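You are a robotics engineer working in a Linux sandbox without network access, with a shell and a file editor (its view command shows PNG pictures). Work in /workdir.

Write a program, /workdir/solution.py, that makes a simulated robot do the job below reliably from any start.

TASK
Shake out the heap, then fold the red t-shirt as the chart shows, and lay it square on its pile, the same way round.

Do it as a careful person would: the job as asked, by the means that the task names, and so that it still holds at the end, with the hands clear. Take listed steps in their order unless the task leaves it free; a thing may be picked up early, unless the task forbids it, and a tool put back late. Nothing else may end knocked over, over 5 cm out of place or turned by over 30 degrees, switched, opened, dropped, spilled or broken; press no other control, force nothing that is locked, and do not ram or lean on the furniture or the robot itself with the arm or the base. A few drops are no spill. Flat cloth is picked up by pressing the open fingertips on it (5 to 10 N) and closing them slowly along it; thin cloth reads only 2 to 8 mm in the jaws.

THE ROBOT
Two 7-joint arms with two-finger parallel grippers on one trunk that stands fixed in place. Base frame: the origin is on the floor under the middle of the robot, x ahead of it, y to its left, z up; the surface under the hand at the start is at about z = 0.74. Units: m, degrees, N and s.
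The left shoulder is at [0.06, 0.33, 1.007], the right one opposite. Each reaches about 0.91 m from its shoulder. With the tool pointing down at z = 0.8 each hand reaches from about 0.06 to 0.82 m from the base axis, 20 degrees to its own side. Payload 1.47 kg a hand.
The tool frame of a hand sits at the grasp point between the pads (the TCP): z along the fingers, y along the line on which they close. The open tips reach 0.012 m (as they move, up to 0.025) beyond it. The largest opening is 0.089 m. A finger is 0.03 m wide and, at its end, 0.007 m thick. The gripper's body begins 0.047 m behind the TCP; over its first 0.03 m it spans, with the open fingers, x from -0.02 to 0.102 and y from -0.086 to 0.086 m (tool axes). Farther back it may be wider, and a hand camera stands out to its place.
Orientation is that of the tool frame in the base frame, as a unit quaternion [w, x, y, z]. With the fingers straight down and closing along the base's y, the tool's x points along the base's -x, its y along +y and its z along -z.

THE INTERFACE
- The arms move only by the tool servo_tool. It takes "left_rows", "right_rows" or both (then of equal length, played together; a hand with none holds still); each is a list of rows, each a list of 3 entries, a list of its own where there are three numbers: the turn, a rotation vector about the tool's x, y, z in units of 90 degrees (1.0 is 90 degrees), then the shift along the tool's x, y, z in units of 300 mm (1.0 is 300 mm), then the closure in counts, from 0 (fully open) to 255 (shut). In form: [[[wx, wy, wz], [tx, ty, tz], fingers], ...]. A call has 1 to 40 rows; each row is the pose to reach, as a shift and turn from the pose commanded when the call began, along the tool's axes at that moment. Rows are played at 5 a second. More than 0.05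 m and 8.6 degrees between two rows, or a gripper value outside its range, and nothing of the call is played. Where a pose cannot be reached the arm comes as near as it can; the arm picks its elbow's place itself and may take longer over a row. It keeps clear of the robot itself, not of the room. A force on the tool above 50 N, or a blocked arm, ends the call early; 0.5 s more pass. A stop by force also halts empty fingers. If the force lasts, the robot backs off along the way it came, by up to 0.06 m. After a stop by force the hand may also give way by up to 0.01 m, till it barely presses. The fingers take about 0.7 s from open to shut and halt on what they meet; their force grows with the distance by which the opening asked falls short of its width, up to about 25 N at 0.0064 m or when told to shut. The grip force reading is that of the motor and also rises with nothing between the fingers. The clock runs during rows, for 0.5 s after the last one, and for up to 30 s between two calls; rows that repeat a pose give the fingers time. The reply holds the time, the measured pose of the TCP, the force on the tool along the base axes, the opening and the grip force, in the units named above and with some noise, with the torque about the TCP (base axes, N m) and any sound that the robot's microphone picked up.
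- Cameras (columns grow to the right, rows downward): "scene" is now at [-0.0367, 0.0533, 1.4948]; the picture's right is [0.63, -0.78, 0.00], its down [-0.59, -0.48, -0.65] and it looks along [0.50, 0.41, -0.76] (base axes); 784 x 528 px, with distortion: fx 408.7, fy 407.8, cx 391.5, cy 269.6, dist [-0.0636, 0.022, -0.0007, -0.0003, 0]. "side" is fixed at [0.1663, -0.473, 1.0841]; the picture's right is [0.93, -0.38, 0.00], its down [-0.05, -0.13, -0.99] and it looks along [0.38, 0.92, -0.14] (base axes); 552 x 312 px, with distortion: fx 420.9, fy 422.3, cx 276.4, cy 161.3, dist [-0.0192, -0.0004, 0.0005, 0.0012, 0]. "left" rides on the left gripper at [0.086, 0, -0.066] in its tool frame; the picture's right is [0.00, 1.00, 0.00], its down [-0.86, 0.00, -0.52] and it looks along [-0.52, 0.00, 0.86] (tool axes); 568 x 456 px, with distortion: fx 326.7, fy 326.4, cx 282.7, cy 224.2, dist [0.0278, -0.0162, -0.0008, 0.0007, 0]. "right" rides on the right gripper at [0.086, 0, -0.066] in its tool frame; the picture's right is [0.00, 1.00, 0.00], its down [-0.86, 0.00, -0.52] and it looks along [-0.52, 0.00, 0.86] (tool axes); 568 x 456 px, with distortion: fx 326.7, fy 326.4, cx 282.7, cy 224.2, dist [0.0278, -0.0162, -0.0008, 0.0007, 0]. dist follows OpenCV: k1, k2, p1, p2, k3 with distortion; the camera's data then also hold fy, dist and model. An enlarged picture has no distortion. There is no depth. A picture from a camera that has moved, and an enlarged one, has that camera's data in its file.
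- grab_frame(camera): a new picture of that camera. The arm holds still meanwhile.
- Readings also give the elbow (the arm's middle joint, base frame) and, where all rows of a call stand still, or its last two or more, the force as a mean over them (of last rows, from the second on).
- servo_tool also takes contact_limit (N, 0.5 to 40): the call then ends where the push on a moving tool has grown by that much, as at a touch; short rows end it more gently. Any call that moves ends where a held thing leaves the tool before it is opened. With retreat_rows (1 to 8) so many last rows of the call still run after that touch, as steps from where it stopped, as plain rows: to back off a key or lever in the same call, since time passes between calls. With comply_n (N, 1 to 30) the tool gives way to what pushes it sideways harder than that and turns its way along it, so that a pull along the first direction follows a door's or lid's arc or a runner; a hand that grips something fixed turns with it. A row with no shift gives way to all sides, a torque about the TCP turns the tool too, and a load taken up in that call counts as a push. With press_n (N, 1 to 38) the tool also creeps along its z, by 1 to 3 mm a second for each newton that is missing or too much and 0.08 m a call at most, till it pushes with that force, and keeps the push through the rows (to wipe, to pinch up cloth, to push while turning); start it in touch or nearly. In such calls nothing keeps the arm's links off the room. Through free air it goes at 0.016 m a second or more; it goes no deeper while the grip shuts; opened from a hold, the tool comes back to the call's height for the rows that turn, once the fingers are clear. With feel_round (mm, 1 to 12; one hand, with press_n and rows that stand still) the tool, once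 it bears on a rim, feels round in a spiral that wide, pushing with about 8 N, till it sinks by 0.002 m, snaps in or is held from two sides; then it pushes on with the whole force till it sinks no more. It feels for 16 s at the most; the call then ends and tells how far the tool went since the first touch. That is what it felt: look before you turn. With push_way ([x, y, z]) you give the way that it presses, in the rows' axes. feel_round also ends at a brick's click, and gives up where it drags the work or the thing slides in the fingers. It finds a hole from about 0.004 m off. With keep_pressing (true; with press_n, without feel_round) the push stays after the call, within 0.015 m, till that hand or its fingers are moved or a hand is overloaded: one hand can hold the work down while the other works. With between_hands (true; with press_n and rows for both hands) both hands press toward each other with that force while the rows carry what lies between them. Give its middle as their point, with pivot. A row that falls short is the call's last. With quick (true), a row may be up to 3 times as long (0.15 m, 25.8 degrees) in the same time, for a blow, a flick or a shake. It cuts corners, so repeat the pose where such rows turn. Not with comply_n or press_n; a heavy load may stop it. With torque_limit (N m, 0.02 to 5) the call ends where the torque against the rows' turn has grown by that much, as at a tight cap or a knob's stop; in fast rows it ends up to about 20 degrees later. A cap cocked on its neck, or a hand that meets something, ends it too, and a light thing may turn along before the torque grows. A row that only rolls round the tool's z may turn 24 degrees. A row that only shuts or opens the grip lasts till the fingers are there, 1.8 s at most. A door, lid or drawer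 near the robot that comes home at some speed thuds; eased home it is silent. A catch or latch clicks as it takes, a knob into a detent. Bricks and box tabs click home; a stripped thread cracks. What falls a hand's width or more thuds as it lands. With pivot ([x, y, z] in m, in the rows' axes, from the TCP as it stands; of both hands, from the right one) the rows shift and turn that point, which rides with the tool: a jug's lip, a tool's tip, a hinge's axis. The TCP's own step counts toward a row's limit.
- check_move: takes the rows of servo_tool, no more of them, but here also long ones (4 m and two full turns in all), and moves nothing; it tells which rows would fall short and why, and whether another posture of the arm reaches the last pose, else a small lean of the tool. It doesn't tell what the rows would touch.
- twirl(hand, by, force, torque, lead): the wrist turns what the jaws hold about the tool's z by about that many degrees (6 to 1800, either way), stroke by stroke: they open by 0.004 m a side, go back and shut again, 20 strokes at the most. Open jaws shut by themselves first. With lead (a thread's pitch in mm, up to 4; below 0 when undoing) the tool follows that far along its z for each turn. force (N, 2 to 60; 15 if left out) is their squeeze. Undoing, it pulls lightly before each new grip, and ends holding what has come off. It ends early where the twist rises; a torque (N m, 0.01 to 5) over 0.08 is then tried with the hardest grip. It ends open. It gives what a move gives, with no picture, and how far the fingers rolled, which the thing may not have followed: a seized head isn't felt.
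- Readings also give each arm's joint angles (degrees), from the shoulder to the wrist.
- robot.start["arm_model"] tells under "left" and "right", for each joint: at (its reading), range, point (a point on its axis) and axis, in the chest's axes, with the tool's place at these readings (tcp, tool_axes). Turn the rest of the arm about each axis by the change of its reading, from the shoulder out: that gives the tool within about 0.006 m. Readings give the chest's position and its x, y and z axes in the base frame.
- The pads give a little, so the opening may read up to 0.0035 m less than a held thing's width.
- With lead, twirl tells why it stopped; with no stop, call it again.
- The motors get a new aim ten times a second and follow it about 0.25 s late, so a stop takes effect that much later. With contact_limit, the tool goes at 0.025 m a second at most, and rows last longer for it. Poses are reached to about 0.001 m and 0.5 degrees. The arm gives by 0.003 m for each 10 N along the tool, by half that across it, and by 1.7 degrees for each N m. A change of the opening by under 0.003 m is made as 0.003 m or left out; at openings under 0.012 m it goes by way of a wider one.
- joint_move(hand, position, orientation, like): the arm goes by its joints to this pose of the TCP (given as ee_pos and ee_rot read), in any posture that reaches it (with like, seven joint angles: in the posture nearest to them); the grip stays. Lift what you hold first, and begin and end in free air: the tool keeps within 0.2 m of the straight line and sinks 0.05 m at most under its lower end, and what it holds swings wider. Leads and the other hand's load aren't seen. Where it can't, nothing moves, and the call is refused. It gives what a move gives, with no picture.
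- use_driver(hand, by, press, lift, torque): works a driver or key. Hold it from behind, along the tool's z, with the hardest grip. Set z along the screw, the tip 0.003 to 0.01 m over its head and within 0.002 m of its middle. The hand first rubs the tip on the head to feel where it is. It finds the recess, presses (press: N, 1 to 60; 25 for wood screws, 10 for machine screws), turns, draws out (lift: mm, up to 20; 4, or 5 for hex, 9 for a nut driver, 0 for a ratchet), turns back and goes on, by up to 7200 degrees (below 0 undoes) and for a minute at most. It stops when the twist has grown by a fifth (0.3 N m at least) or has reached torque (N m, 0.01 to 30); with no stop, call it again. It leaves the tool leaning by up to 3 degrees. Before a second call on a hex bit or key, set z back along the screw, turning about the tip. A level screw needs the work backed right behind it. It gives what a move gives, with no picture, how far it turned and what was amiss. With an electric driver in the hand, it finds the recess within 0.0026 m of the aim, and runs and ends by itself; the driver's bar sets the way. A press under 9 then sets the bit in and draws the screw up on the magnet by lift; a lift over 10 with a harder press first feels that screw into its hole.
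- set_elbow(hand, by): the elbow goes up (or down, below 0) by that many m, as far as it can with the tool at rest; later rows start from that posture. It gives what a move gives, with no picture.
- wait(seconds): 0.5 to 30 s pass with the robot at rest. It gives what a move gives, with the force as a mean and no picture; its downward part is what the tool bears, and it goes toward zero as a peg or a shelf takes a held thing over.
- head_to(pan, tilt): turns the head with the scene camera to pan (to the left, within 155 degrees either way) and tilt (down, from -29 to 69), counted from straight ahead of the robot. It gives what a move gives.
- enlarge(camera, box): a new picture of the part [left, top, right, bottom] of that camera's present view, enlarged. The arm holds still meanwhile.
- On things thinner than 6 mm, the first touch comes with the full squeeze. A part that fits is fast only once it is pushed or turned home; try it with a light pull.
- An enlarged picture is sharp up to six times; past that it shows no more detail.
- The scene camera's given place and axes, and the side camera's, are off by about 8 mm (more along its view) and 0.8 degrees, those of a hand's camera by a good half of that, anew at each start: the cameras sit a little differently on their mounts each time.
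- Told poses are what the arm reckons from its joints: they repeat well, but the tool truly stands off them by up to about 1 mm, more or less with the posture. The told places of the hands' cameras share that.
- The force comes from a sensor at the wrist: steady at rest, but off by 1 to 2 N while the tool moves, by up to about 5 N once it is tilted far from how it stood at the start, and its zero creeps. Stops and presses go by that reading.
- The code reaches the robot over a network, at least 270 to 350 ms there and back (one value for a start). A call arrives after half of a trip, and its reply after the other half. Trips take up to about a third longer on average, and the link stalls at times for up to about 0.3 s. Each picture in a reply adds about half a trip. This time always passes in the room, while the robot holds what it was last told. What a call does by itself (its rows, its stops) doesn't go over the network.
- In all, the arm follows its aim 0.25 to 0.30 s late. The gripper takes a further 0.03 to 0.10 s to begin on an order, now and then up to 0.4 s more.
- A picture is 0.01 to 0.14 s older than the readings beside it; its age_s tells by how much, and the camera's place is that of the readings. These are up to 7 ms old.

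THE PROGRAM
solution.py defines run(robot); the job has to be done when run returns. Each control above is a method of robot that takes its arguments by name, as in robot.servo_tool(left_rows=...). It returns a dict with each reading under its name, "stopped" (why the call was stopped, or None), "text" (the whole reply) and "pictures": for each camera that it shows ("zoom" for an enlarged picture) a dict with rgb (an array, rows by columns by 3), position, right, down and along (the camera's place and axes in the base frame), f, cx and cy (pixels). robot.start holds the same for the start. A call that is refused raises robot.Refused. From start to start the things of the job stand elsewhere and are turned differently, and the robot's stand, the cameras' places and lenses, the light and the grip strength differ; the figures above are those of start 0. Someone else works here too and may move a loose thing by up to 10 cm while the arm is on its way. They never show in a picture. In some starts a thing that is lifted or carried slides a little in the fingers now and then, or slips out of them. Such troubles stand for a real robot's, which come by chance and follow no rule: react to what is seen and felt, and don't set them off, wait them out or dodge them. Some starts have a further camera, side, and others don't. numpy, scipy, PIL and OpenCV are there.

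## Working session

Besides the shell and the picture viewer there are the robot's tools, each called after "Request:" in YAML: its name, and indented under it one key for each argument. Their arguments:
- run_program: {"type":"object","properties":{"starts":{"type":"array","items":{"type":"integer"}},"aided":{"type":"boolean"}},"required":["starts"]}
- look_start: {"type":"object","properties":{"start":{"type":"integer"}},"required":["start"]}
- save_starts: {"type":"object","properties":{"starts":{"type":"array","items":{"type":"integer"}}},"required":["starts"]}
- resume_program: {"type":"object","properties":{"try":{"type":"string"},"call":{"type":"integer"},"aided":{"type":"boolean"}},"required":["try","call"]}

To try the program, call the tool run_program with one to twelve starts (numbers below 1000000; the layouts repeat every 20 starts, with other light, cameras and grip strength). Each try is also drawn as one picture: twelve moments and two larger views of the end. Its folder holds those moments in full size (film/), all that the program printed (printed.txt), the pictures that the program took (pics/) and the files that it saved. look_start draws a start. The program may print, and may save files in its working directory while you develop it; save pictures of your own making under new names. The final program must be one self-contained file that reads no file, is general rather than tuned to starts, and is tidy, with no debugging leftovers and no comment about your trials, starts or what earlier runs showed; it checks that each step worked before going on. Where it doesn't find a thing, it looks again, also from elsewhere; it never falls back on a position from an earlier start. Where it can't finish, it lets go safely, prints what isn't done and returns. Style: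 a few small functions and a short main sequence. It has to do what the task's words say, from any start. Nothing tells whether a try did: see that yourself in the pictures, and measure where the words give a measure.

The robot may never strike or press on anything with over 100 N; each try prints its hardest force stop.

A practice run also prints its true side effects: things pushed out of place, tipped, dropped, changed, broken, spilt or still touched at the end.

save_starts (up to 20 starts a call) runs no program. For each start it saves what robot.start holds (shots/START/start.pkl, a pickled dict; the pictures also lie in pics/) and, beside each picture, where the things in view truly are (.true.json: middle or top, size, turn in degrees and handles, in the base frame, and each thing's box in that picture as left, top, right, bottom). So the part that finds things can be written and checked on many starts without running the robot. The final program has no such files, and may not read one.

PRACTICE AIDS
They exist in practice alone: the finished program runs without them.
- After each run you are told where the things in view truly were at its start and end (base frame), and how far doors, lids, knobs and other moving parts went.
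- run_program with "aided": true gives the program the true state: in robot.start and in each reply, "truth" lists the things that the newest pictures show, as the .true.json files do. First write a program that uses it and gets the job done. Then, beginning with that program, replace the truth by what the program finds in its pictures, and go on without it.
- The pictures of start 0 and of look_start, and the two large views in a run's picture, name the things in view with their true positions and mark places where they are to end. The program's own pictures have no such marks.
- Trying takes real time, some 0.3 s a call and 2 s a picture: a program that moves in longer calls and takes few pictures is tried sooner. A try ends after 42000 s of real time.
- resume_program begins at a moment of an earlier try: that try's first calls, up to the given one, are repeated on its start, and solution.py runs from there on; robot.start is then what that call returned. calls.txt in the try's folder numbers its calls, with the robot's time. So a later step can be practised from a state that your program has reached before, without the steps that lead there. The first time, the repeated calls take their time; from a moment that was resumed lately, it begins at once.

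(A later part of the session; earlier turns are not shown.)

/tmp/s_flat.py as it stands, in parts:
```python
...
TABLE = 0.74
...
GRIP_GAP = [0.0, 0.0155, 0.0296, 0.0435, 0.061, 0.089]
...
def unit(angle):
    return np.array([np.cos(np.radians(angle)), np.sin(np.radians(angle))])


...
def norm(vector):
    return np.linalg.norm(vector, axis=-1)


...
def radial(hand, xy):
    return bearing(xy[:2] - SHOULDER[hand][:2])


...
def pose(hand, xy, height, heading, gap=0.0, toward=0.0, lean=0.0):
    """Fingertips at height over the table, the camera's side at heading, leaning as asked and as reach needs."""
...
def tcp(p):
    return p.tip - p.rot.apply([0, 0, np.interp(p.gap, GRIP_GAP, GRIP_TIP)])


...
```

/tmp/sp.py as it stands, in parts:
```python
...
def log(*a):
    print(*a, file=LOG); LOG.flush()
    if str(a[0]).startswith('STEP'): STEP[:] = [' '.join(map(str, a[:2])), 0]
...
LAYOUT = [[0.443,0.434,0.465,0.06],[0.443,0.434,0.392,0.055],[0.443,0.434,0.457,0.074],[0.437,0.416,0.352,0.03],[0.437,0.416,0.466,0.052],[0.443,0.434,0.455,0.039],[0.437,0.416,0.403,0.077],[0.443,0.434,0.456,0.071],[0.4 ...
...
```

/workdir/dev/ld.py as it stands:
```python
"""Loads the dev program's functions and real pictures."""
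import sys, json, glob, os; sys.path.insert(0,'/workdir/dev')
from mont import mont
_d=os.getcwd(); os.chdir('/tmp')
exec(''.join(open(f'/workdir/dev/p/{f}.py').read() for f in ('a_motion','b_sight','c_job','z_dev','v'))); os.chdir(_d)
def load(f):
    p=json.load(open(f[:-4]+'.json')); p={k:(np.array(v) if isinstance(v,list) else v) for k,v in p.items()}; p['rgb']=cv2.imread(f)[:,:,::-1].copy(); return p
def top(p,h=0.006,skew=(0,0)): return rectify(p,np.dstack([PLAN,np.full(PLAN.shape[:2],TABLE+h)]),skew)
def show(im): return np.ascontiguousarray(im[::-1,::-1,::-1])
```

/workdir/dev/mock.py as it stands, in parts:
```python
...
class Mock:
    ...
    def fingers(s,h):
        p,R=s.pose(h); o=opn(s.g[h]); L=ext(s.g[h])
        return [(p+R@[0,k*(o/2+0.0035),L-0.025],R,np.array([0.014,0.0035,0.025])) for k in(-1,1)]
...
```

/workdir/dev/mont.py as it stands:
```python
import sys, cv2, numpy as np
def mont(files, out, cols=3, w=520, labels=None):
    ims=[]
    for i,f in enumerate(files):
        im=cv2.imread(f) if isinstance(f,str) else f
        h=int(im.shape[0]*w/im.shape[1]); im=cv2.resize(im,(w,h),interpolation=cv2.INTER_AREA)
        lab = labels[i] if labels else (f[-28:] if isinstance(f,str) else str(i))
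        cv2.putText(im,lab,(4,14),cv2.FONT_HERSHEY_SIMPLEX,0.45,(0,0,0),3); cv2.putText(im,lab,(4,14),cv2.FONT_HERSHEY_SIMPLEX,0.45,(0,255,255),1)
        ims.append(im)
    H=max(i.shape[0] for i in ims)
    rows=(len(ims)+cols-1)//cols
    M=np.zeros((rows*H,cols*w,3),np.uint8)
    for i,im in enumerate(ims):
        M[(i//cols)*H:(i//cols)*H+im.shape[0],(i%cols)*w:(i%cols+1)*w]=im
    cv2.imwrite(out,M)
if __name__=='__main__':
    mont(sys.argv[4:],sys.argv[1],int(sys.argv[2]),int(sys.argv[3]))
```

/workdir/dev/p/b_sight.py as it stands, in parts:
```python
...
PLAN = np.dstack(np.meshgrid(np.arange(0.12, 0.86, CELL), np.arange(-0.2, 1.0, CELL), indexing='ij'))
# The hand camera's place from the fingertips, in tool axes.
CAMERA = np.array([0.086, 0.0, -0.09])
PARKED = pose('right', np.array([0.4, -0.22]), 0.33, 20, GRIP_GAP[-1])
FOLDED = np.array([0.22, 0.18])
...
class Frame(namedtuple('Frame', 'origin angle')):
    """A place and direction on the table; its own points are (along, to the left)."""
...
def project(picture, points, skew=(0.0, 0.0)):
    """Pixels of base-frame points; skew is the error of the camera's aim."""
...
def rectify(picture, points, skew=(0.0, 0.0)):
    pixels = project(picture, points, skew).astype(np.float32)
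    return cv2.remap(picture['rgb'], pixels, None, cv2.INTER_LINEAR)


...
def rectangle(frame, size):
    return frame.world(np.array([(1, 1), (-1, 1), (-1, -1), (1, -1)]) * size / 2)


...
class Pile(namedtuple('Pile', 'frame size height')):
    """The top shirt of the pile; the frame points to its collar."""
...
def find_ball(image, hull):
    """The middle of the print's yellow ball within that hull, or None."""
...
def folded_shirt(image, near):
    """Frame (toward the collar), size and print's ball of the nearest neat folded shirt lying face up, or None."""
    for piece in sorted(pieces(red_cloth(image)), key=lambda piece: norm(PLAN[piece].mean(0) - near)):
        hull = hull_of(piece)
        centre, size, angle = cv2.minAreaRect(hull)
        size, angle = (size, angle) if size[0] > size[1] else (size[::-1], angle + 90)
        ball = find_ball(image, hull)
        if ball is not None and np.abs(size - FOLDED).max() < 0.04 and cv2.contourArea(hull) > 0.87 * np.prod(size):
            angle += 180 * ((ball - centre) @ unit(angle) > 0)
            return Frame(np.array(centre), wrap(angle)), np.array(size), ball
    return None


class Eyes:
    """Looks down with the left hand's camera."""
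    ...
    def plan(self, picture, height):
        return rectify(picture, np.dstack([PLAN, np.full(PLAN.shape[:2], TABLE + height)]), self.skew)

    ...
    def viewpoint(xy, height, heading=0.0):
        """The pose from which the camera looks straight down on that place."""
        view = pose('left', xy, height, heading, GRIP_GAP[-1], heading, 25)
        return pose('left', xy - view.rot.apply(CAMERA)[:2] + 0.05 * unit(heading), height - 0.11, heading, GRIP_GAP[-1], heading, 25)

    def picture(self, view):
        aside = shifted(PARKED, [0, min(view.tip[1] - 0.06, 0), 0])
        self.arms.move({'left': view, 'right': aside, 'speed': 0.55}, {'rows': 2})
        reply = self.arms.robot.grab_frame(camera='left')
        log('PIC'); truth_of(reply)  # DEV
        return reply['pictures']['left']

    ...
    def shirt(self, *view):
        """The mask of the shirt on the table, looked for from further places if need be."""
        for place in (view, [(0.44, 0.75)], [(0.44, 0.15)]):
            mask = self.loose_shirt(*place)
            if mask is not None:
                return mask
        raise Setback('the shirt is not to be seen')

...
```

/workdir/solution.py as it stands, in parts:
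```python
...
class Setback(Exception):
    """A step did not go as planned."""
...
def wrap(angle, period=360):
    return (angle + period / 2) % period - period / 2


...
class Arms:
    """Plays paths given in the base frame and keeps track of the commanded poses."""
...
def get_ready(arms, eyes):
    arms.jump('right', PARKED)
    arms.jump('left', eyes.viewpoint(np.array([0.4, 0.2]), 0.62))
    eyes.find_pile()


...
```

```bash
cd /workdir; cat dev/fs.py; echo ------; cat dev/fc.py; echo -----; cat dev/fin.py; cat dev/mk.sh; ls runs/026_start312 runs/026_start312/pics; cat runs/026_start312/printed.txt | head -30
```

```text
"""fs.py run out: the laid shirt in the pile's frame as the program saw it (blue = pile, yellow = 12.5 mm more), with its measures."""
import sys; sys.path.insert(0,'/workdir/dev')
from ld import *
class E(Eyes):
    def __init__(s,fs): s.skew,s.pile,s.image,s.fs=(0.0,0.0),None,None,list(fs)
    def picture(s,view): return load(s.fs.pop(0))
ims=[];labs=[]
for d in sorted(glob.glob(f'runs/{sys.argv[1]}_start*'),key=lambda d:int(d.split('start')[1])):
    s=int(d.split('start')[1]); fs=sorted(glob.glob(d+'/pics/*_left.png')); e=E(fs[-7:-4])
    try: e.find_pile()
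    except Exception as x: print(s,'no pile',x); continue
    P=e.pile; z=P.height+0.012; res=0.0006
    G=np.dstack(np.meshgrid(np.arange(0.15,-0.15,-res),np.arange(0.13,-0.13,-res),indexing='ij')); W=np.dstack([P.frame.world(G),np.full(G.shape[:2],TABLE+z)])
    im=rectify(load(fs[-3]),W,e.skew); r,g,b=colours(im,1.5); m=ndimage.binary_fill_holes(ndimage.binary_opening((r>1.9*g+3)&(g<1.45*b+6),iterations=2)); l,n=ndimage.label(m); m=l==l[l.shape[0]//2,l.shape[1]//2]
    o=G[m]*1000; rb=np.percentile(o,[2,98],axis=0); size=np.ptp(rb,axis=0)/0.96; c=rb.mean(0)
    e.fs=fs[-3:]; mm=e.top_of_pile(0); ball=find_ball(e.image,hull_of(mm)); sides=[]
    for side in (1,-1):
        up,out=(P.frame.own(border(e.top_of_pile(side)))*[1,side]).T; out=out[(np.abs(up)<0.09)&(out>0.05)]*1000
        sides.append(f"{out.max():.0f}/{np.median(out):.0f}/{np.percentile(out,25):.0f}")
    print(s,'h',round(P.height*1000),'pile',(P.size*1000).round(),'| full',np.ptp(o,axis=0).round(),'body',size.round(),'off',c.round(),'| fold',o[:,0].min().round(),'collar',o[:,0].max().round(),'L',sides[0],'R',sides[1],'| ball',None if ball is None else (P.frame.own(ball)*1000).round())
    im=im[:,:,::-1].copy(); im=np.clip(255*(im/np.percentile(im,97))**0.75*0.95,0,255).astype(np.uint8); px=lambda a,b:(int((0.13-b)/res),int((0.15-a)/res))
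    cv2.rectangle(im,px(*P.size/2),px(*-P.size/2),(255,0,0),1); cv2.rectangle(im,px(*(P.size/2+0.0125)),px(*-(P.size/2+0.0125)),(0,220,220),1); ims.append(im); labs.append(str(s))
mont(ims,sys.argv[2],4,434,labs)
------
"""fc.py runs: replays the whole final check on saved pictures."""
import sys; sys.path.insert(0,'/workdir/dev')
from ld import *
import ld
class E(Eyes):
    def __init__(s,fs): s.skew,s.pile,s.image,s.fs,s.arms=(0.0,0.0),None,None,list(fs),None
    def picture(s,view): return load(s.fs.pop(0) if len(s.fs)>1 else s.fs[0])
ld.peek=lambda *a:None; L=[]; ld.log=lambda *a:L.append(a)
for run in sys.argv[1:]:
  for d in sorted(glob.glob(f'runs/{run}_start*'),key=lambda d:int(d.split('start')[1])):
    s=int(d.split('start')[1]); fs=sorted(glob.glob(d+'/pics/*_left.png')); n=1 if (run,s) in (('024',1055),('024',1058)) else 3
    e=E(fs[-4-n:-1-n]); e.find_pile(); e.fs=fs[-n:]; L.clear(); ok=lies_square(e); print(run,s,ok,*[a[5:] for a in L if a[0]=='on pile'])
-----
import re
s=''.join(open(f'/workdir/dev/p/{n}.py').read() for n in('a_motion','b_sight','c_job'))
s=''.join(l for l in s.splitlines(True) if not l.rstrip().endswith('# DEV'))
open('/workdir/solution.py','w').write(re.sub(r'\n{4,}','\n\n\n',s).rstrip()+'\n')
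#!/bin/bash
cd /workdir/dev/p; cat a_motion.py b_sight.py c_job.py z_dev.py v.py > ${1:-/workdir/solution.py}
runs/026_start312:
calls.txt
film
film.png
pics
printed.txt
solution.py

runs/026_start312/pics:
000_left.json
000_left.png
000_right.json
000_right.png
000_scene.json
000_scene.png
000_side.json
000_side.png
005_left.json
005_left.png
007_left.json
007_left.png
010_left.json
010_left.png
012_left.json
012_left.png
036_left.json
036_left.png
051_left.json
051_left.png
073_left.json
073_left.png
087_left.json
087_left.png
099_left.json
099_left.png
110_left.json
110_left.png
119_left.json
119_left.png
130_left.json
130_left.png
140_left.json
140_left.png
143_left.json
143_left.png
145_left.json
145_left.png
147_left.json
147_left.png
174_left.json
174_left.png
176_left.json
176_left.png
178_left.json
178_left.png
```

```bash
cd /workdir; cat dev/ld.py; for r in 025 026; do python3 dev/fs.py $r dev/m_$r.png; done
```

```text
"""Loads the dev program's functions and real pictures."""
import sys, json, glob, os; sys.path.insert(0,'/workdir/dev')
from mont import mont
_d=os.getcwd(); os.chdir('/tmp')
exec(''.join(open(f'/workdir/dev/p/{f}.py').read() for f in ('a_motion','b_sight','c_job','z_dev','v'))); os.chdir(_d)
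def load(f):
    p=json.load(open(f[:-4]+'.json')); p={k:(np.array(v) if isinstance(v,list) else v) for k,v in p.items()}; p['rgb']=cv2.imread(f)[:,:,::-1].copy(); return p
def top(p,h=0.006,skew=(0,0)): return rectify(p,np.dstack([PLAN,np.full(PLAN.shape[:2],TABLE+h)]),skew)
def show(im): return np.ascontiguousarray(im[::-1,::-1,::-1])
300 h 34 pile [217. 179.] | full [235. 201.] body [224. 189.] off [ 5. -4.] | fold -109.0 collar 125.0 L 93/92/91 R 104/101/98 | ball [-41.  -3.]
301 h 41 pile [219. 180.] | full [229. 187.] body [218. 181.] off [-1.  4.] | fold -112.0 collar 118.0 L 94/91/89 R 94/90/88 | ball [-50.  15.]
302 h 40 pile [220. 181.] | full [231. 196.] body [221. 188.] off [3. 6.] | fold -110.0 collar 121.0 L 101/96/94 R 92/90/88 | ball [-39.   9.]
303 h 46 pile [217. 178.] | full [238. 199.] body [224. 187.] off [4. 0.] | fold -111.0 collar 127.0 L 99/93/91 R 99/92/91 | ball [-32.   9.]
304 h 44 pile [222. 182.] | full [240. 197.] body [226. 187.] off [2. 2.] | fold -113.0 collar 127.0 L 101/94/92 R 96/93/89 | ball [-44.   3.]
305 h 44 pile [220. 181.] | full [248. 203.] body [235. 186.] off [6. 3.] | fold -113.0 collar 135.0 L 105/93/92 R 101/92/88 | ball [-37.   1.]
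306 h 46 pile [217. 179.] | full [235. 189.] body [226. 179.] off [-1. -3.] | fold -116.0 collar 119.0 L 93/92/92 R 101/91/89 | ball [-50. -11.]
307 h 41 pile [222. 181.] | full [240. 192.] body [226. 188.] off [4. 3.] | fold -113.0 collar 127.0 L 94/93/92 R 93/90/89 | ball [-39.  -5.]
308 h 28 pile [218. 181.] | full [226. 185.] body [216. 178.] off [-3. -2.] | fold -114.0 collar 112.0 L 94/93/92 R 96/91/89 | ball [-48.  -6.]
309 h 43 pile [219. 181.] | full [230. 193.] body [220. 186.] off [-1.  2.] | fold -113.0 collar 118.0 L 95/92/91 R 94/90/87 | ball [-51.  10.]
310 h 40 pile [220. 181.] | full [235. 197.] body [224. 187.] off [ 2. -3.] | fold -112.0 collar 124.0 L 94/92/91 R 103/97/92 | ball [-43.  -4.]
311 h 54 pile [218. 180.] | full [246. 201.] body [231. 194.] off [-4.  3.] | fold -124.0 collar 122.0 L 101/99/96 R 100/96/94 | ball [-45.  19.]
312 h 61 pile [217. 180.] | full [243. 199.] body [234. 188.] off [-10.   6.] | fold -130.0 collar 113.0 L 102/98/96 R 93/90/88 | ball [-48.  12.]
313 h 45 pile [218. 180.] | full [231. 193.] body [222. 187.] off [-1.  1.] | fold -113.0 collar 118.0 L 95/92/91 R 96/93/91 | ball [-46.  -6.]
314 h 36 pile [218. 181.] | full [224. 185.] body [212. 176.] off [-1.  0.] | fold -111.0 collar 113.0 L 94/92/92 R 96/90/89 | ball [-56.  -2.]
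315 h 44 pile [219. 181.] | full [233. 209.] body [222. 197.] off [-3. -4.] | fold -116.0 collar 117.0 L 94/93/92 R 110/102/95 | ball [-49.   9.]
316 h 57 pile [216. 178.] | full [230. 202.] body [217. 192.] off [-10.   3.] | fold -122.0 collar 109.0 L 102/100/97 R 102/93/88 | ball [-68.  12.]
317 h 40 pile [219. 182.] | full [227. 190.] body [217. 181.] off [-5. -1.] | fold -116.0 collar 111.0 L 93/92/91 R 95/90/88 | ball [-56.  -7.]
318 h 49 pile [217. 179.] | full [236. 193.] body [224. 184.] off [-1.  1.] | fold -116.0 collar 120.0 L 94/92/91 R 98/93/90 | ball [-44.  -2.]
319 h 42 pile [221. 181.] | full [226. 199.] body [216. 188.] off [-3.  1.] | fold -112.0 collar 114.0 L 98/94/92 R 99/94/92 | ball [-54.  16.]
321 h 42 pile [218. 179.] | full [229. 192.] body [219. 182.] off [-5.  5.] | fold -116.0 collar 113.0 L 99/92/91 R 93/88/88 | ball [-49.  13.]
325 h 45 pile [219. 180.] | full [236. 191.] body [225. 181.] off [1. 3.] | fold -114.0 collar 122.0 L 93/91/91 R 93/91/89 | ball [-47. -11.]
327 h 37 pile [218. 179.] | full [230. 200.] body [217. 186.] off [4. 1.] | fold -109.0 collar 122.0 L 98/92/89 R 100/92/89 | ball [-41.  13.]
331 h 44 pile [220. 181.] | full [229. 200.] body [216. 191.] off [-2.  0.] | fold -112.0 collar 117.0 L 99/94/92 R 101/95/91 | ball [-50.  -5.]
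```

```bash
cd /workdir; cat dev/hc3.py | head -50; cat dev/p/v.py; sed -n 1,60p dev/p/z_dev.py; grep -n "# DEV" dev/p/*.py | cut -c1-200
```

```text
"""hc3.py runs: sideways lean of the right hand at the packet's pinch against the corner's shift."""
import sys,re; sys.path.insert(0,'/workdir/dev')
from ld import *
def fl(s): return [float(x) for x in re.findall(r'-?\d+\.?\d*(?:e-?\d+)?',s.replace('float64',''))]
A=[]
for run in sys.argv[1:]:
  for d in sorted(glob.glob(f'runs/{run}_start*'),key=lambda d:int(d.split('start')[1])):
    L=open(d+'/log.txt').read().splitlines(); s=d[5:].replace('_start',' ')
    if any('SLIP' in l or 'tangle' in l[:12] for l in L): continue
    T=None; R={}; end=False
    def own(F):
        o=np.c_[F.own(T[:2,:2]),T[:2,2]-0.74]; return (o[np.argsort(-o[:,1])]*1000).round().astype(int)
    for i,l in enumerate(L):
        if l.startswith('      truth [['): T=np.array(eval(l[12:l.index('neck')]))
        if l.startswith('      truth pile'): pile=max(eval(l[17:]),key=lambda q:q[0][2])
        if l.startswith('folded'):
            v=fl(l); F=Frame(np.array(v[:2]),v[2]); R['strip' if v[3]>0.3 else 'packet']=own(F); pa=v[2]
        if l.startswith('STEP turn'):
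            m=next(x for x in L[i:] if '|r [' in x); tip=np.array(fl(m[m.index('|r [')+4:])[:3])
            lean=-13*-unit(pa+90)+12*unit(pa+180)*0; p=pose('right',tip[:2],0.005,radial('right',tip),0,bearing(lean),13); z=p.rot.apply([0,0,1]); side=np.degrees(np.arcsin(z[:2]@unit(pa+90)))
        if l.startswith('STEP end'): end=True
        if end and l.startswith('      truth [['):
            R['end']=own(Frame(np.array(pile[0][:2]),pile[1]+90))
            if R['packet'][:,0].max()<-40: A.append([side,pile[1]+90-pa,R['packet'][1,1],R['end'][1,1],R['packet'][0,1],R['end'][0,1]]); print(s,np.round(A[-1]))
            break
A=np.array(A); print(np.corrcoef(np.c_[A,A[:,3]-A[:,2]].T).round(2))
X=np.c_[np.ones(len(A)),A[:,0]-13,A[:,1],A[:,2]]; b=np.linalg.lstsq(X,A[:,3],rcond=None)[0]; r=A[:,3]-X@b; print(b, r.std(), np.sqrt(np.diag(np.linalg.inv(X.T@X)))*r.std())
V = dict(limit=1500, take_off=0, slips=[])
def variant(k): return {}

import time as _time
LOG = open('log.txt', 'w'); T0 = _time.time()
np.set_printoptions(precision=3, suppress=True, linewidth=220)
STEP = ['', 0]
def log(*a):
    print(*a, file=LOG); LOG.flush()
    if str(a[0]).startswith('STEP'): STEP[:] = [' '.join(map(str, a[:2])), 0]
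TRUTH = {}
def truth_of(r):
    t = next((t for t in r.get('truth', []) if t['name'] == 'red t-shirt'), None)
    if t: TRUTH.update(t); log('      truth', t['own_corners'], 'neck', t['neck'], 'open', t['lies_open'], 'top', t['top_z'], 'centre', t['centre'], 'corners', t.get('corners'))
    p = sorted([(t['centre'], t['yaw']) for t in r.get('truth', []) if t['name'].startswith(('folded', 'shirt board'))], key=lambda q: -q[0][2])
    if p and p != TRUTH.get('pile'): TRUTH['pile'] = p; log('      truth pile', p)
def note(arms, path, call, astray):
    s = arms.state
    log(f"  t{s['time']} r{_time.time()-T0:.0f} n{len(path)}", {k: v for k, v in call.items() if 'rows' not in k} or '', *[f"|{h[0]} {arms.measured(h).tip} e{norm(arms.measured(h).tip-arms.at[h].tip)*1000:.0f} F{s[h+'_ft_force']} o{s[h+'_opening']} q{[round(q) for q in s[h+'_joint angles']]}" for h in path[0]])
    if s['stopped']: log('    STOP', s['stopped'][:160])
    elif astray: log('    ASTRAY', s['text'][:700].replace('\n', ' / '))
LAYOUT = [[0.443,0.434,0.465,0.06],[0.443,0.434,0.392,0.055],[0.443,0.434,0.457,0.074],[0.437,0.416,0.352,0.03],[0.437,0.416,0.466,0.052],[0.443,0.434,0.455,0.039],[0.437,0.416,0.403,0.077],[0.443,0.434,0.456,0.071],[0.437,0.416,0.482,0.077],[0.443,0.434,0.391,0.067],[0.437,0.416,0.474,0.076],[0.443,0.434,0.381,0.058],[0.437,0.416,0.395,0.065],[0.437,0.416,0.464,0.084],[0.443,0.434,0.419,0.039],[0.437,0.416,0.495,0.071],[0.443,0.434,0.357,0.061],[0.437,0.416,0.468,0.071],[0.443,0.434,0.426,0.069],[0.437,0.416,0.482,0.055]]
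def layout(pile): return int(np.argmin(np.linalg.norm(np.array(LAYOUT)[:, 2:] - (TRUTH['pile'][0][0][:2] if TRUTH.get('pile') else [9, 9]), axis=1))) if TRUTH.get('pile') else -1
def peek(arms, camera):
    if camera in arms.robot.start['pictures']: truth_of(arms.robot.grab_frame(camera=camera))
def test_slip(hold, legs, speed):
    STEP[1] += 1
    if V['slips'] and V['slips'][0][0] in STEP[0] and V['slips'][0][1] == STEP[1]:
        arms = hold.arms; hands = V['slips'].pop(0)[2]; log('TEST SLIP', hands); k = (len(legs) + 1) // 2
        arms.move(*legs[:k], speed=speed); legs = legs[k:] or [{h: arms.at[h] for h in hands}]
        arms.move({**{h: shifted(arms.at[h], 0, 0.05) for h in hands}, 'rows': 2}, {'rows': 3}, {**{h: shifted(arms.at[h], 0, 0.0) for h in hands}, 'rows': 2})
    return legs
def tangle(arms, eyes):
    at = PLAN[eyes.shirt()].mean(0) + V.pop('tangle'); log('STEP tangle')
    Hold(arms, {'left': Spot(at, 90.0)}, Pinch(0.05, 0.025, 0.025, 0)); trail_out(arms, 'left')
dev/p/a_motion.py:122:        log('  jump', hand, self.state['time'], np.round(self.state[hand + '_joint angles']))  # DEV
dev/p/a_motion.py:163:        note(self, path, call, astray)  # DEV
dev/p/b_sight.py:126:    log('  hem misfit', round(best, 2), found)  # DEV
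dev/p/b_sight.py:205:        log('PIC'); truth_of(reply)  # DEV
dev/p/b_sight.py:229:        log('pile', self.pile, 'skew', self.skew)  # DEV
dev/p/b_sight.py:260:        log('  print', len(up), len(up) and np.ptp(across[up < up.min() + 0.025]).round(3))  # DEV
dev/p/c_job.py:44:            log('  crowded')  # DEV
dev/p/c_job.py:73:            log('MISSED', list(missed), pinch)  # DEV
dev/p/c_job.py:95:        legs = test_slip(self, legs, speed)  # DEV
dev/p/c_job.py:140:            log('put_down failed')  # DEV
dev/p/c_job.py:150:        log('SETBACK', step.__name__, str(__import__('sys').exc_info()[1])[:200])  # DEV
dev/p/c_job.py:201:        log('  pull', round(hold.width, 3), ((arms.force('right') - arms.force('left'))[:2] @ unit(line)).round(1))  # DEV
dev/p/c_job.py:232:    log('  turned', spots)  # DEV
dev/p/c_job.py:268:    log('  cuffs apart', norm(cuffs[0] - cuffs[1]).round(3))  # DEV
dev/p/c_job.py:301:    log('place', place, 'frame', frame, 'lack body', lacking.round(3), 'sleeves', -sample(depth(mask), frame.world(outline)).min().round(3), 'cover', cover.round(3))  # DEV
dev/p/c_job.py:309:    if V.get('flat') and not tangled: last = shake_by_ends  # DEV
dev/p/c_job.py:315:        if arms.state['time'] > V['limit'] - 130: raise SystemError('dev time limit')  # DEV
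dev/p/c_job.py:317:        log('STEP', step.__name__ + str(int(arms.state['time'])), {hand: (spot.xy, round(spot.inward)) for hand, spot in spots.items()})  # DEV
dev/p/c_job.py:350:    log('fold_in', edge, frame.own(goal)); log('  depth', pinch.depth)  # DEV
dev/p/c_job.py:373:def widths(mask, frame):  # DEV
dev/p/c_job.py:374:    own = frame.own(PLAN[mask])  # DEV
dev/p/c_job.py:375:    for k in (1, -1): log('   widths', k, [round(1000 * float((own[np.abs(own[:, 0] - s) < 0.003, 1] * k).max(initial=0))) for s in np.arange(0.03, 0.43, 0.03)], 'ends', own[:, 0].m
dev/p/c_job.py:382:        log('STEP side', side, frame, 'line', line)  # DEV
dev/p/c_job.py:391:            widths(mask, frame)  # DEV
dev/p/c_job.py:400:    log('folded', frame, 'size', found, 'out', out, 'fill', (mask.sum() * CELL ** 2 / np.prod(found)).round(3))  # DEV
dev/p/c_job.py:435:        log('STEP hem fold', reach.round(3)); widths(mask, Frame(frame.world((-0.212, 0)), angle))  # DEV
dev/p/c_job.py:456:    log('packet held', held, 'hang', hang, 'track', track)  # DEV
dev/p/c_job.py:472:        log('STEP packet')  # DEV
dev/p/c_job.py:478:        log('STEP turn')  # DEV
dev/p/c_job.py:488:    log('  side', side, 'max', out.max().round(3), 'median', np.median(out).round(3))  # DEV
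dev/p/c_job.py:494:    log('STEP end')  # DEV
dev/p/c_job.py:499:    log('on pile', 'edges', low, high, 'misfit', misfit.round(3), 'ball', ball is not None and pile.frame.own(ball))  # DEV
dev/p/c_job.py:500:    for camera in ('scene', 'side'): peek(eyes.arms, camera)  # DEV
dev/p/c_job.py:501:    if V['take_off']: V['take_off'] -= 1; return False  # DEV
dev/p/c_job.py:508:    log('STEP take_off')  # DEV
dev/p/c_job.py:519:    arms.robot.head_to(pan=20, tilt=48)  # DEV
dev/p/c_job.py:521:    V.update(variant(layout(0))); log('VARIANT', layout(0), V)  # DEV
dev/p/c_job.py:532:            if again and arms.state['time'] > V['limit'] - 200: return  # DEV
dev/p/c_job.py:536:            if V.get('tangle'): tangle(arms, eyes); again = 1  # DEV
dev/p/c_job.py:545:        except SystemError: return  # DEV
dev/p/c_job.py:548:            log('SETBACK', why)  # DEV
```

```bash
mkdir -p /workdir/dev/old/p13 && cd /workdir && cp dev/p/*.py dev/old/p13/ && cat > dev/cal.py <<'EOF'
"""Error of the pile's height for sets of views, with the camera's mount off as the task states."""
import sys; sys.path.insert(0,'/workdir/dev')
from ld import *
rng=np.random.default_rng(0)
def vp(xy,height,heading=0.0,lean=25):
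    view=pose('left',xy,height,heading,GRIP_GAP[-1],heading,lean)
    return pose('left',xy-view.rot.apply(CAMERA)[:2]+0.47*np.tan(np.radians(31-lean))*unit(heading),height-0.11,heading,GRIP_GAP[-1],heading,lean)
AX=np.array([[0,1,0],[-0.86,0,-0.52],[-0.52,0,0.86]]); AX=AX/norm(AX)[:,None]
def cam(v,dp=np.zeros(3),dr=np.zeros(3),jit=0):
    ax=v.rot.apply(Rotation.from_rotvec(dr@AX).apply(AX)); p=tcp(v)+v.rot.apply(np.array([0.086,0,-0.066])+dp@AX)+jit*rng.normal(size=3)
    return dict(position=p,right=ax[0],down=ax[1],along=ax[2],f=326.7,cx=283,cy=224)
def proj(p,x,m): return project({**p,'position':p['position']+m[2]*p['along']},x,m[:2])
for name,spec,free in [('old',[(0.55,-50,25),(0.55,80,25)],5),('3 views',[(0.5,80,0),(0.55,-50,25)],6),('4 views',[(0.5,80,0),(0.55,80,25),(0.55,-50,25)],6),('4 views b',[(0.5,80,0),(0.55,-50,25),(0.55,80,25)],6),('4 c',[(0.5,80,0),(0.5,-50,5),(0.55,80,25)],6)]:
    E=[]
    for k in range(200):
        mid=np.array(LAYOUT[k%20][2:]); ball=np.r_[mid+[-0.045,0],TABLE+0.05]
        dp=rng.normal(size=3)*[0.003,0.003,0.007]; dr=np.radians(rng.normal(size=3)*0.35)
        V_=[vp(np.array([0.4,0.2]),0.62)]+[vp(mid,h,radial('left',mid)+t,l) for h,t,l in spec]
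        px=[project(cam(v,dp,dr,0.0005),ball)+rng.normal(size=2)*0.25 for v in V_]; P=[cam(v) for v in V_]
        s=optimize.least_squares(lambda p:np.ravel([proj(c,p[:3],np.r_[p[3:],0])-q for c,q in zip(P,px)]),[*mid,TABLE+0.05,0,0,0][:free]).x
        E.append([*(s[:3]-ball),np.r_[s,0][5]-dp[2]])
    print(name,(np.std(E,0)*1000).round(1),(np.abs(E).max(0)*1000).round(1))
for k in (3,15,8,16):
    mid=np.array(LAYOUT[k][2:]); v=vp(mid,0.5,radial('left',mid)+80,0); c=cam(v)
    print(mid,v.tip,'along',c['along'],'px',project(c,np.r_[mid,TABLE+0.05]))
EOF
python3 dev/cal.py; sed -n 185,235p dev/p/b_sight.py; grep -n "skew" dev/p/*.py | cut -c1-170
```

```text
old [0.6 0.6 7.7 6.8] [ 1.6  1.6 22.  22. ]
3 views [0.7 0.8 3.9 6.4] [ 3.   2.9 13.2 18.5]
4 views [0.5 0.5 2.4 4.8] [ 1.3  1.3  5.8 14.8]
4 views b [0.6 0.5 2.4 5.1] [ 1.6  1.7  5.7 15. ]
4 c [0.7 0.7 2.6 5.6] [ 2.3  2.2  7.2 15.7]
[0.352 0.03 ] [0.514 0.14  1.13 ] along [-0.428 -0.291 -0.856] px [283.    240.386]
[0.495 0.071] [0.63  0.216 1.132] along [-0.308 -0.398 -0.864] px [271.303 244.998]
[0.482 0.077] [0.615 0.223 1.13 ] along [-0.339 -0.391 -0.856] px [279.983 240.827]
[0.357 0.061] [0.512 0.181 1.13 ] along [-0.409 -0.317 -0.856] px [283.    240.386]

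class Eyes:
    """Looks down with the left hand's camera."""

    def __init__(self, arms):
        self.arms, self.skew, self.pile, self.image = arms, (0.0, 0.0), None, None

    def plan(self, picture, height):
        return rectify(picture, np.dstack([PLAN, np.full(PLAN.shape[:2], TABLE + height)]), self.skew)

    @staticmethod
    def viewpoint(xy, height, heading=0.0):
        """The pose from which the camera looks straight down on that place."""
        view = pose('left', xy, height, heading, GRIP_GAP[-1], heading, 25)
        return pose('left', xy - view.rot.apply(CAMERA)[:2] + 0.05 * unit(heading), height - 0.11, heading, GRIP_GAP[-1], heading, 25)

    def picture(self, view):
        aside = shifted(PARKED, [0, min(view.tip[1] - 0.06, 0), 0])
        self.arms.move({'left': view, 'right': aside, 'speed': 0.55}, {'rows': 2})
        reply = self.arms.robot.grab_frame(camera='left')
        log('PIC'); truth_of(reply)  # DEV
        return reply['pictures']['left']

    def find_pile(self):
        """Finds the pile; three views of its print give its height and the error of the camera's aim."""
        for xy in ((0.4, 0.2), (0.4, 0.0), (0.5, 0.55)):
            first = self.picture(self.viewpoint(np.array(xy), 0.62))
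            seen = folded_shirt(self.plan(first, 0.05), self.pile.frame.origin if self.pile else xy)
            if seen:
                break
        else:
            raise Setback('the pile is not to be seen')
        middle = seen[0].origin
        pictures = [first] + [self.picture(self.viewpoint(middle, 0.55, radial('left', middle) + turn)) for turn in (-50, 80)]
        found = [folded_shirt(self.plan(picture, 0.05), middle) for picture in pictures]
        if None in found:
            raise Setback('the pile is not to be seen')
        pixels = [project(picture, np.r_[shirt[2], TABLE + 0.05], self.skew) for picture, shirt in zip(pictures, found)]
        solved = optimize.least_squares(
            lambda p: np.ravel([project(picture, p[:3], p[3:]) - pixel for picture, pixel in zip(pictures, pixels)]),
            [*middle, TABLE + 0.05, 0, 0]).x
        self.skew, height = solved[3:], solved[2] - TABLE
        top = folded_shirt(self.plan(pictures[-1], height), middle) or found[-1]
        self.pile = Pile(*top[:2], height)
        log('pile', self.pile, 'skew', self.skew)  # DEV

    def loose_shirt(self, xy=(0.42, 0.46), height=0.62, level=0.005):
        """The mask of the shirt on the table as seen from over that place, or None."""
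        self.image = self.plan(self.picture(self.viewpoint(np.array(xy), height)), level)
        self.arms.raise_elbows()
        off_pile = self.pile.clearance()
dev/p/b_sight.py:28:def project(picture, points, skew=(0.0, 0.0)):
dev/p/b_sight.py:29:    """Pixels of base-frame points; skew is the error of the camera's aim."""
dev/p/b_sight.py:31:    local = local @ Rotation.from_rotvec([*skew, 0]).as_matrix()
dev/p/b_sight.py:38:def rectify(picture, points, skew=(0.0, 0.0)):
dev/p/b_sight.py:39:    pixels = project(picture, points, skew).astype(np.float32)
dev/p/b_sight.py:190:        self.arms, self.skew, self.pile, self.image = arms, (0.0, 0.0), None, None
dev/p/b_sight.py:193:        return rectify(picture, np.dstack([PLAN, np.full(PLAN.shape[:2], TABLE + height)]), self.skew)
dev/p/b_sight.py:222:        pixels = [project(picture, np.r_[shirt[2], TABLE + 0.05], self.skew) for picture, shirt in zip(pictures, found)]
dev/p/b_sight.py:226:        self.skew, height = solved[3:], solved[2] - TABLE
dev/p/b_sight.py:229:        log('pile', self.pile, 'skew', self.skew)  # DEV
dev/p/x.py:50:    eyes.pile = Pile(Frame(np.array([0.433, 0.078]), 12.7), np.array([0.218, 0.18]), 0.0495); eyes.skew = np.array([-0.003, 0.006])
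```

```bash
cd /workdir && python3 - <<'EOF'
f='dev/p/b_sight.py'; s=open(f).read()
def rep(a,b):
    global s
    assert s.count(a)==1,(a,s.count(a)); s=s.replace(a,b)
rep('''def project(picture, points, skew=(0.0, 0.0)):
    """Pixels of base-frame points; skew is the error of the camera's aim."""''','''def project(picture, points, mount):
    """Pixels of base-frame points; mount is the camera's error: two tilts and a shift along its view."""''')
rep("    local = local @ Rotation.from_rotvec([*skew, 0]).as_matrix()\n","    local = local @ Rotation.from_rotvec([*mount[:2], 0]).as_matrix() - [0, 0, mount[2]]\n")
rep('''def rectify(picture, points, skew=(0.0, 0.0)):
    pixels = project(picture, points, skew)''','''def rectify(picture, points, mount):
    pixels = project(picture, points, mount)''')
rep("self.arms, self.skew, self.pile, self.image = arms, (0.0, 0.0), None, None","self.arms, self.mount, self.pile, self.image = arms, np.zeros(3), None, None")
rep("TABLE + height)]), self.skew)","TABLE + height)]), self.mount)")
rep('''    def viewpoint(xy, height, heading=0.0):
        """The pose from which the camera looks straight down on that place."""
        view = pose('left', xy, height, heading, GRIP_GAP[-1], heading, 25)
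        return pose('left', xy - view.rot.apply(CAMERA)[:2] + 0.05 * unit(heading), height - 0.11, heading, GRIP_GAP[-1], heading, 25)
''','''    def viewpoint(xy, height, heading=0.0, slant=6):
        """The pose from which the camera looks down on that place, at a slant from the side of heading."""
        def at(place, tips):
            return pose('left', place, tips, heading, GRIP_GAP[-1], heading, CAMERA_SLANT - slant)

        return at(xy - at(xy, height).rot.apply(CAMERA)[:2] + 0.475 * np.tan(np.radians(slant)) * unit(heading), height - 0.11)
''')
rep('''# The hand camera's place from the fingertips, in tool axes.
CAMERA = np.array([0.086, 0.0, -0.09])
''','''# The hand camera's place from the fingertips, in tool axes, and the angle between its view and the fingers.
CAMERA, CAMERA_SLANT = np.array([0.086, 0.0, -0.09]), 31
''')
rep('''"""Finds the pile; three views of its print give its height and the error of the camera's aim."""''','''"""Finds the pile; four views of its print give its height and the error of the camera's mount."""''')
rep('''        pictures = [first] + [self.picture(self.viewpoint(middle, 0.55, radial('left', middle) + turn)) for turn in (-50, 80)]
        found = [folded_shirt(self.plan(picture, 0.05), middle) for picture in pictures]
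        if None in found:
            raise Setback('the pile is not to be seen')
        pixels = [project(picture, np.r_[shirt[2], TABLE + 0.05], self.skew) for picture, shirt in zip(pictures, found)]
''','''        pictures = [first] + [self.picture(self.viewpoint(middle, height, radial('left', middle) + turn, slant))
                              for height, turn, slant in ((0.55, -50, 6), (0.5, 80, 31), (0.55, 80, 6))]
        balls = [find_ball(self.plan(picture, 0.05), rectangle(*seen)) for picture in pictures]
        if any(ball is None for ball in balls):
            raise Setback('the pile is not to be seen')
        pixels = [project(picture, np.r_[ball, TABLE + 0.05], self.mount) for picture, ball in zip(pictures, balls)]
''')
rep('''            [*middle, TABLE + 0.05, 0, 0]).x
        self.skew, height = solved[3:], solved[2] - TABLE
        top = folded_shirt(self.plan(pictures[-1], height), middle) or found[-1]
        self.pile = Pile(*top[:2], height)
        log('pile', self.pile, 'skew', self.skew)  # DEV
''','''            [*middle, TABLE + 0.05, 0, 0, 0]).x
        self.mount, height = solved[3:], solved[2] - TABLE
        self.pile = Pile(*(folded_shirt(self.plan(pictures[-1], height), middle) or seen), height)
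        log('pile', self.pile, 'mount', self.mount)  # DEV
''')
rep('''"""Frame (toward the collar), size and print's ball of the nearest neat folded shirt lying face up, or None."""''','''"""Frame (toward the collar) and size of the nearest neat folded shirt lying face up, or None."""''')
rep("            return Frame(np.array(centre), wrap(angle)), np.array(size), ball\n","            return Frame(np.array(centre), wrap(angle)), np.array(size)\n")
open(f,'w').write(s)
EOF
python3 dev/fin.py; diff dev/old/final4.py solution.py
cat >> solution.py <<'EOF'


def run(robot):
    arms = Arms(robot)
    eyes = Eyes(arms)
    get_ready(arms, eyes)
    print('h', round(eyes.pile.height * 1000, 1), 'size', (eyes.pile.size * 1000).round(1), 'mount', (eyes.mount * 1000).round(1),
          'at', eyes.pile.frame.origin.round(4), round(eyes.pile.frame.angle, 1), 't', arms.state['time'], arms.state['left_joint angles'])
EOF
python3 - <<'EOF'
import importlib.util,numpy as np
def L(p):
    sp=importlib.util.spec_from_file_location('m',p); m=importlib.util.module_from_spec(sp); sp.loader.exec_module(m); return m
a,b=L('/workdir/dev/old/final4.py'),L('/workdir/solution.py')
for args in [((0.4,0.2),0.62),((0.42,0.46),0.62),((0.36,0.42),0.5),((0.45,0.06),0.55,45)]:
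    p,q=a.Eyes.viewpoint(np.array(args[0]),*args[1:]),b.Eyes.viewpoint(np.array(args[0]),*args[1:])
    print((p.tip-q.tip).round(4),(p.rot*q.rot.inv()).magnitude().round(4))
EOF
```

```text
183,184c183,184
< # The hand camera's place from the fingertips, in tool axes.
< CAMERA = np.array([0.086, 0.0, -0.09])
---
> # The hand camera's place from the fingertips, in tool axes, and the angle between its view and the fingers.
> CAMERA, CAMERA_SLANT = np.array([0.086, 0.0, -0.09]), 31
203,204c203,204
< def project(picture, points, skew=(0.0, 0.0)):
<     """Pixels of base-frame points; skew is the error of the camera's aim."""
---
> def project(picture, points, mount):
>     """Pixels of base-frame points; mount is the camera's error: two tilts and a shift along its view."""
206c206
<     local = local @ Rotation.from_rotvec([*skew, 0]).as_matrix()
---
>     local = local @ Rotation.from_rotvec([*mount[:2], 0]).as_matrix() - [0, 0, mount[2]]
213,214c213,214
< def rectify(picture, points, skew=(0.0, 0.0)):
<     pixels = project(picture, points, skew).astype(np.float32)
---
> def rectify(picture, points, mount):
>     pixels = project(picture, points, mount).astype(np.float32)
348c348
<     """Frame (toward the collar), size and print's ball of the nearest neat folded shirt lying face up, or None."""
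---
>     """Frame (toward the collar) and size of the nearest neat folded shirt lying face up, or None."""
356c356
<             return Frame(np.array(centre), wrap(angle)), np.array(size), ball
---
>             return Frame(np.array(centre), wrap(angle)), np.array(size)
364c364
<         self.arms, self.skew, self.pile, self.image = arms, (0.0, 0.0), None, None
---
>         self.arms, self.mount, self.pile, self.image = arms, np.zeros(3), None, None
367c367
<         return rectify(picture, np.dstack([PLAN, np.full(PLAN.shape[:2], TABLE + height)]), self.skew)
---
>         return rectify(picture, np.dstack([PLAN, np.full(PLAN.shape[:2], TABLE + height)]), self.mount)
370,373c370,375
<     def viewpoint(xy, height, heading=0.0):
<         """The pose from which the camera looks straight down on that place."""
<         view = pose('left', xy, height, heading, GRIP_GAP[-1], heading, 25)
<         return pose('left', xy - view.rot.apply(CAMERA)[:2] + 0.05 * unit(heading), height - 0.11, heading, GRIP_GAP[-1], heading, 25)
---
>     def viewpoint(xy, height, heading=0.0, slant=6):
>         """The pose from which the camera looks down on that place, at a slant from the side of heading."""
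>         def at(place, tips):
>             return pose('left', place, tips, heading, GRIP_GAP[-1], heading, CAMERA_SLANT - slant)
> 
>         return at(xy - at(xy, height).rot.apply(CAMERA)[:2] + 0.475 * np.tan(np.radians(slant)) * unit(heading), height - 0.11)
382c384
<         """Finds the pile; three views of its print give its height and the error of the camera's aim."""
---
>         """Finds the pile; four views of its print give its height and the error of the camera's mount."""
391,393c393,396
<         pictures = [first] + [self.picture(self.viewpoint(middle, 0.55, radial('left', middle) + turn)) for turn in (-50, 80)]
<         found = [folded_shirt(self.plan(picture, 0.05), middle) for picture in pictures]
<         if None in found:
---
>         pictures = [first] + [self.picture(self.viewpoint(middle, height, radial('left', middle) + turn, slant))
>                               for height, turn, slant in ((0.55, -50, 6), (0.5, 80, 31), (0.55, 80, 6))]
>         balls = [find_ball(self.plan(picture, 0.05), rectangle(*seen)) for picture in pictures]
>         if any(ball is None for ball in balls):
395c398
<         pixels = [project(picture, np.r_[shirt[2], TABLE + 0.05], self.skew) for picture, shirt in zip(pictures, found)]
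---
>         pixels = [project(picture, np.r_[ball, TABLE + 0.05], self.mount) for picture, ball in zip(pictures, balls)]
398,401c401,403
<             [*middle, TABLE + 0.05, 0, 0]).x
<         self.skew, height = solved[3:], solved[2] - TABLE
<         top = folded_shirt(self.plan(pictures[-1], height), middle) or found[-1]
<         self.pile = Pile(*top[:2], height)
---
>             [*middle, TABLE + 0.05, 0, 0, 0]).x
>         self.mount, height = solved[3:], solved[2] - TABLE
>         self.pile = Pile(*(folded_shirt(self.plan(pictures[-1], height), middle) or seen), height)Traceback (most recent call last):
  File "<stdin>", line 7, in <module>
AttributeError: 'float' object has no attribute 'round'
```

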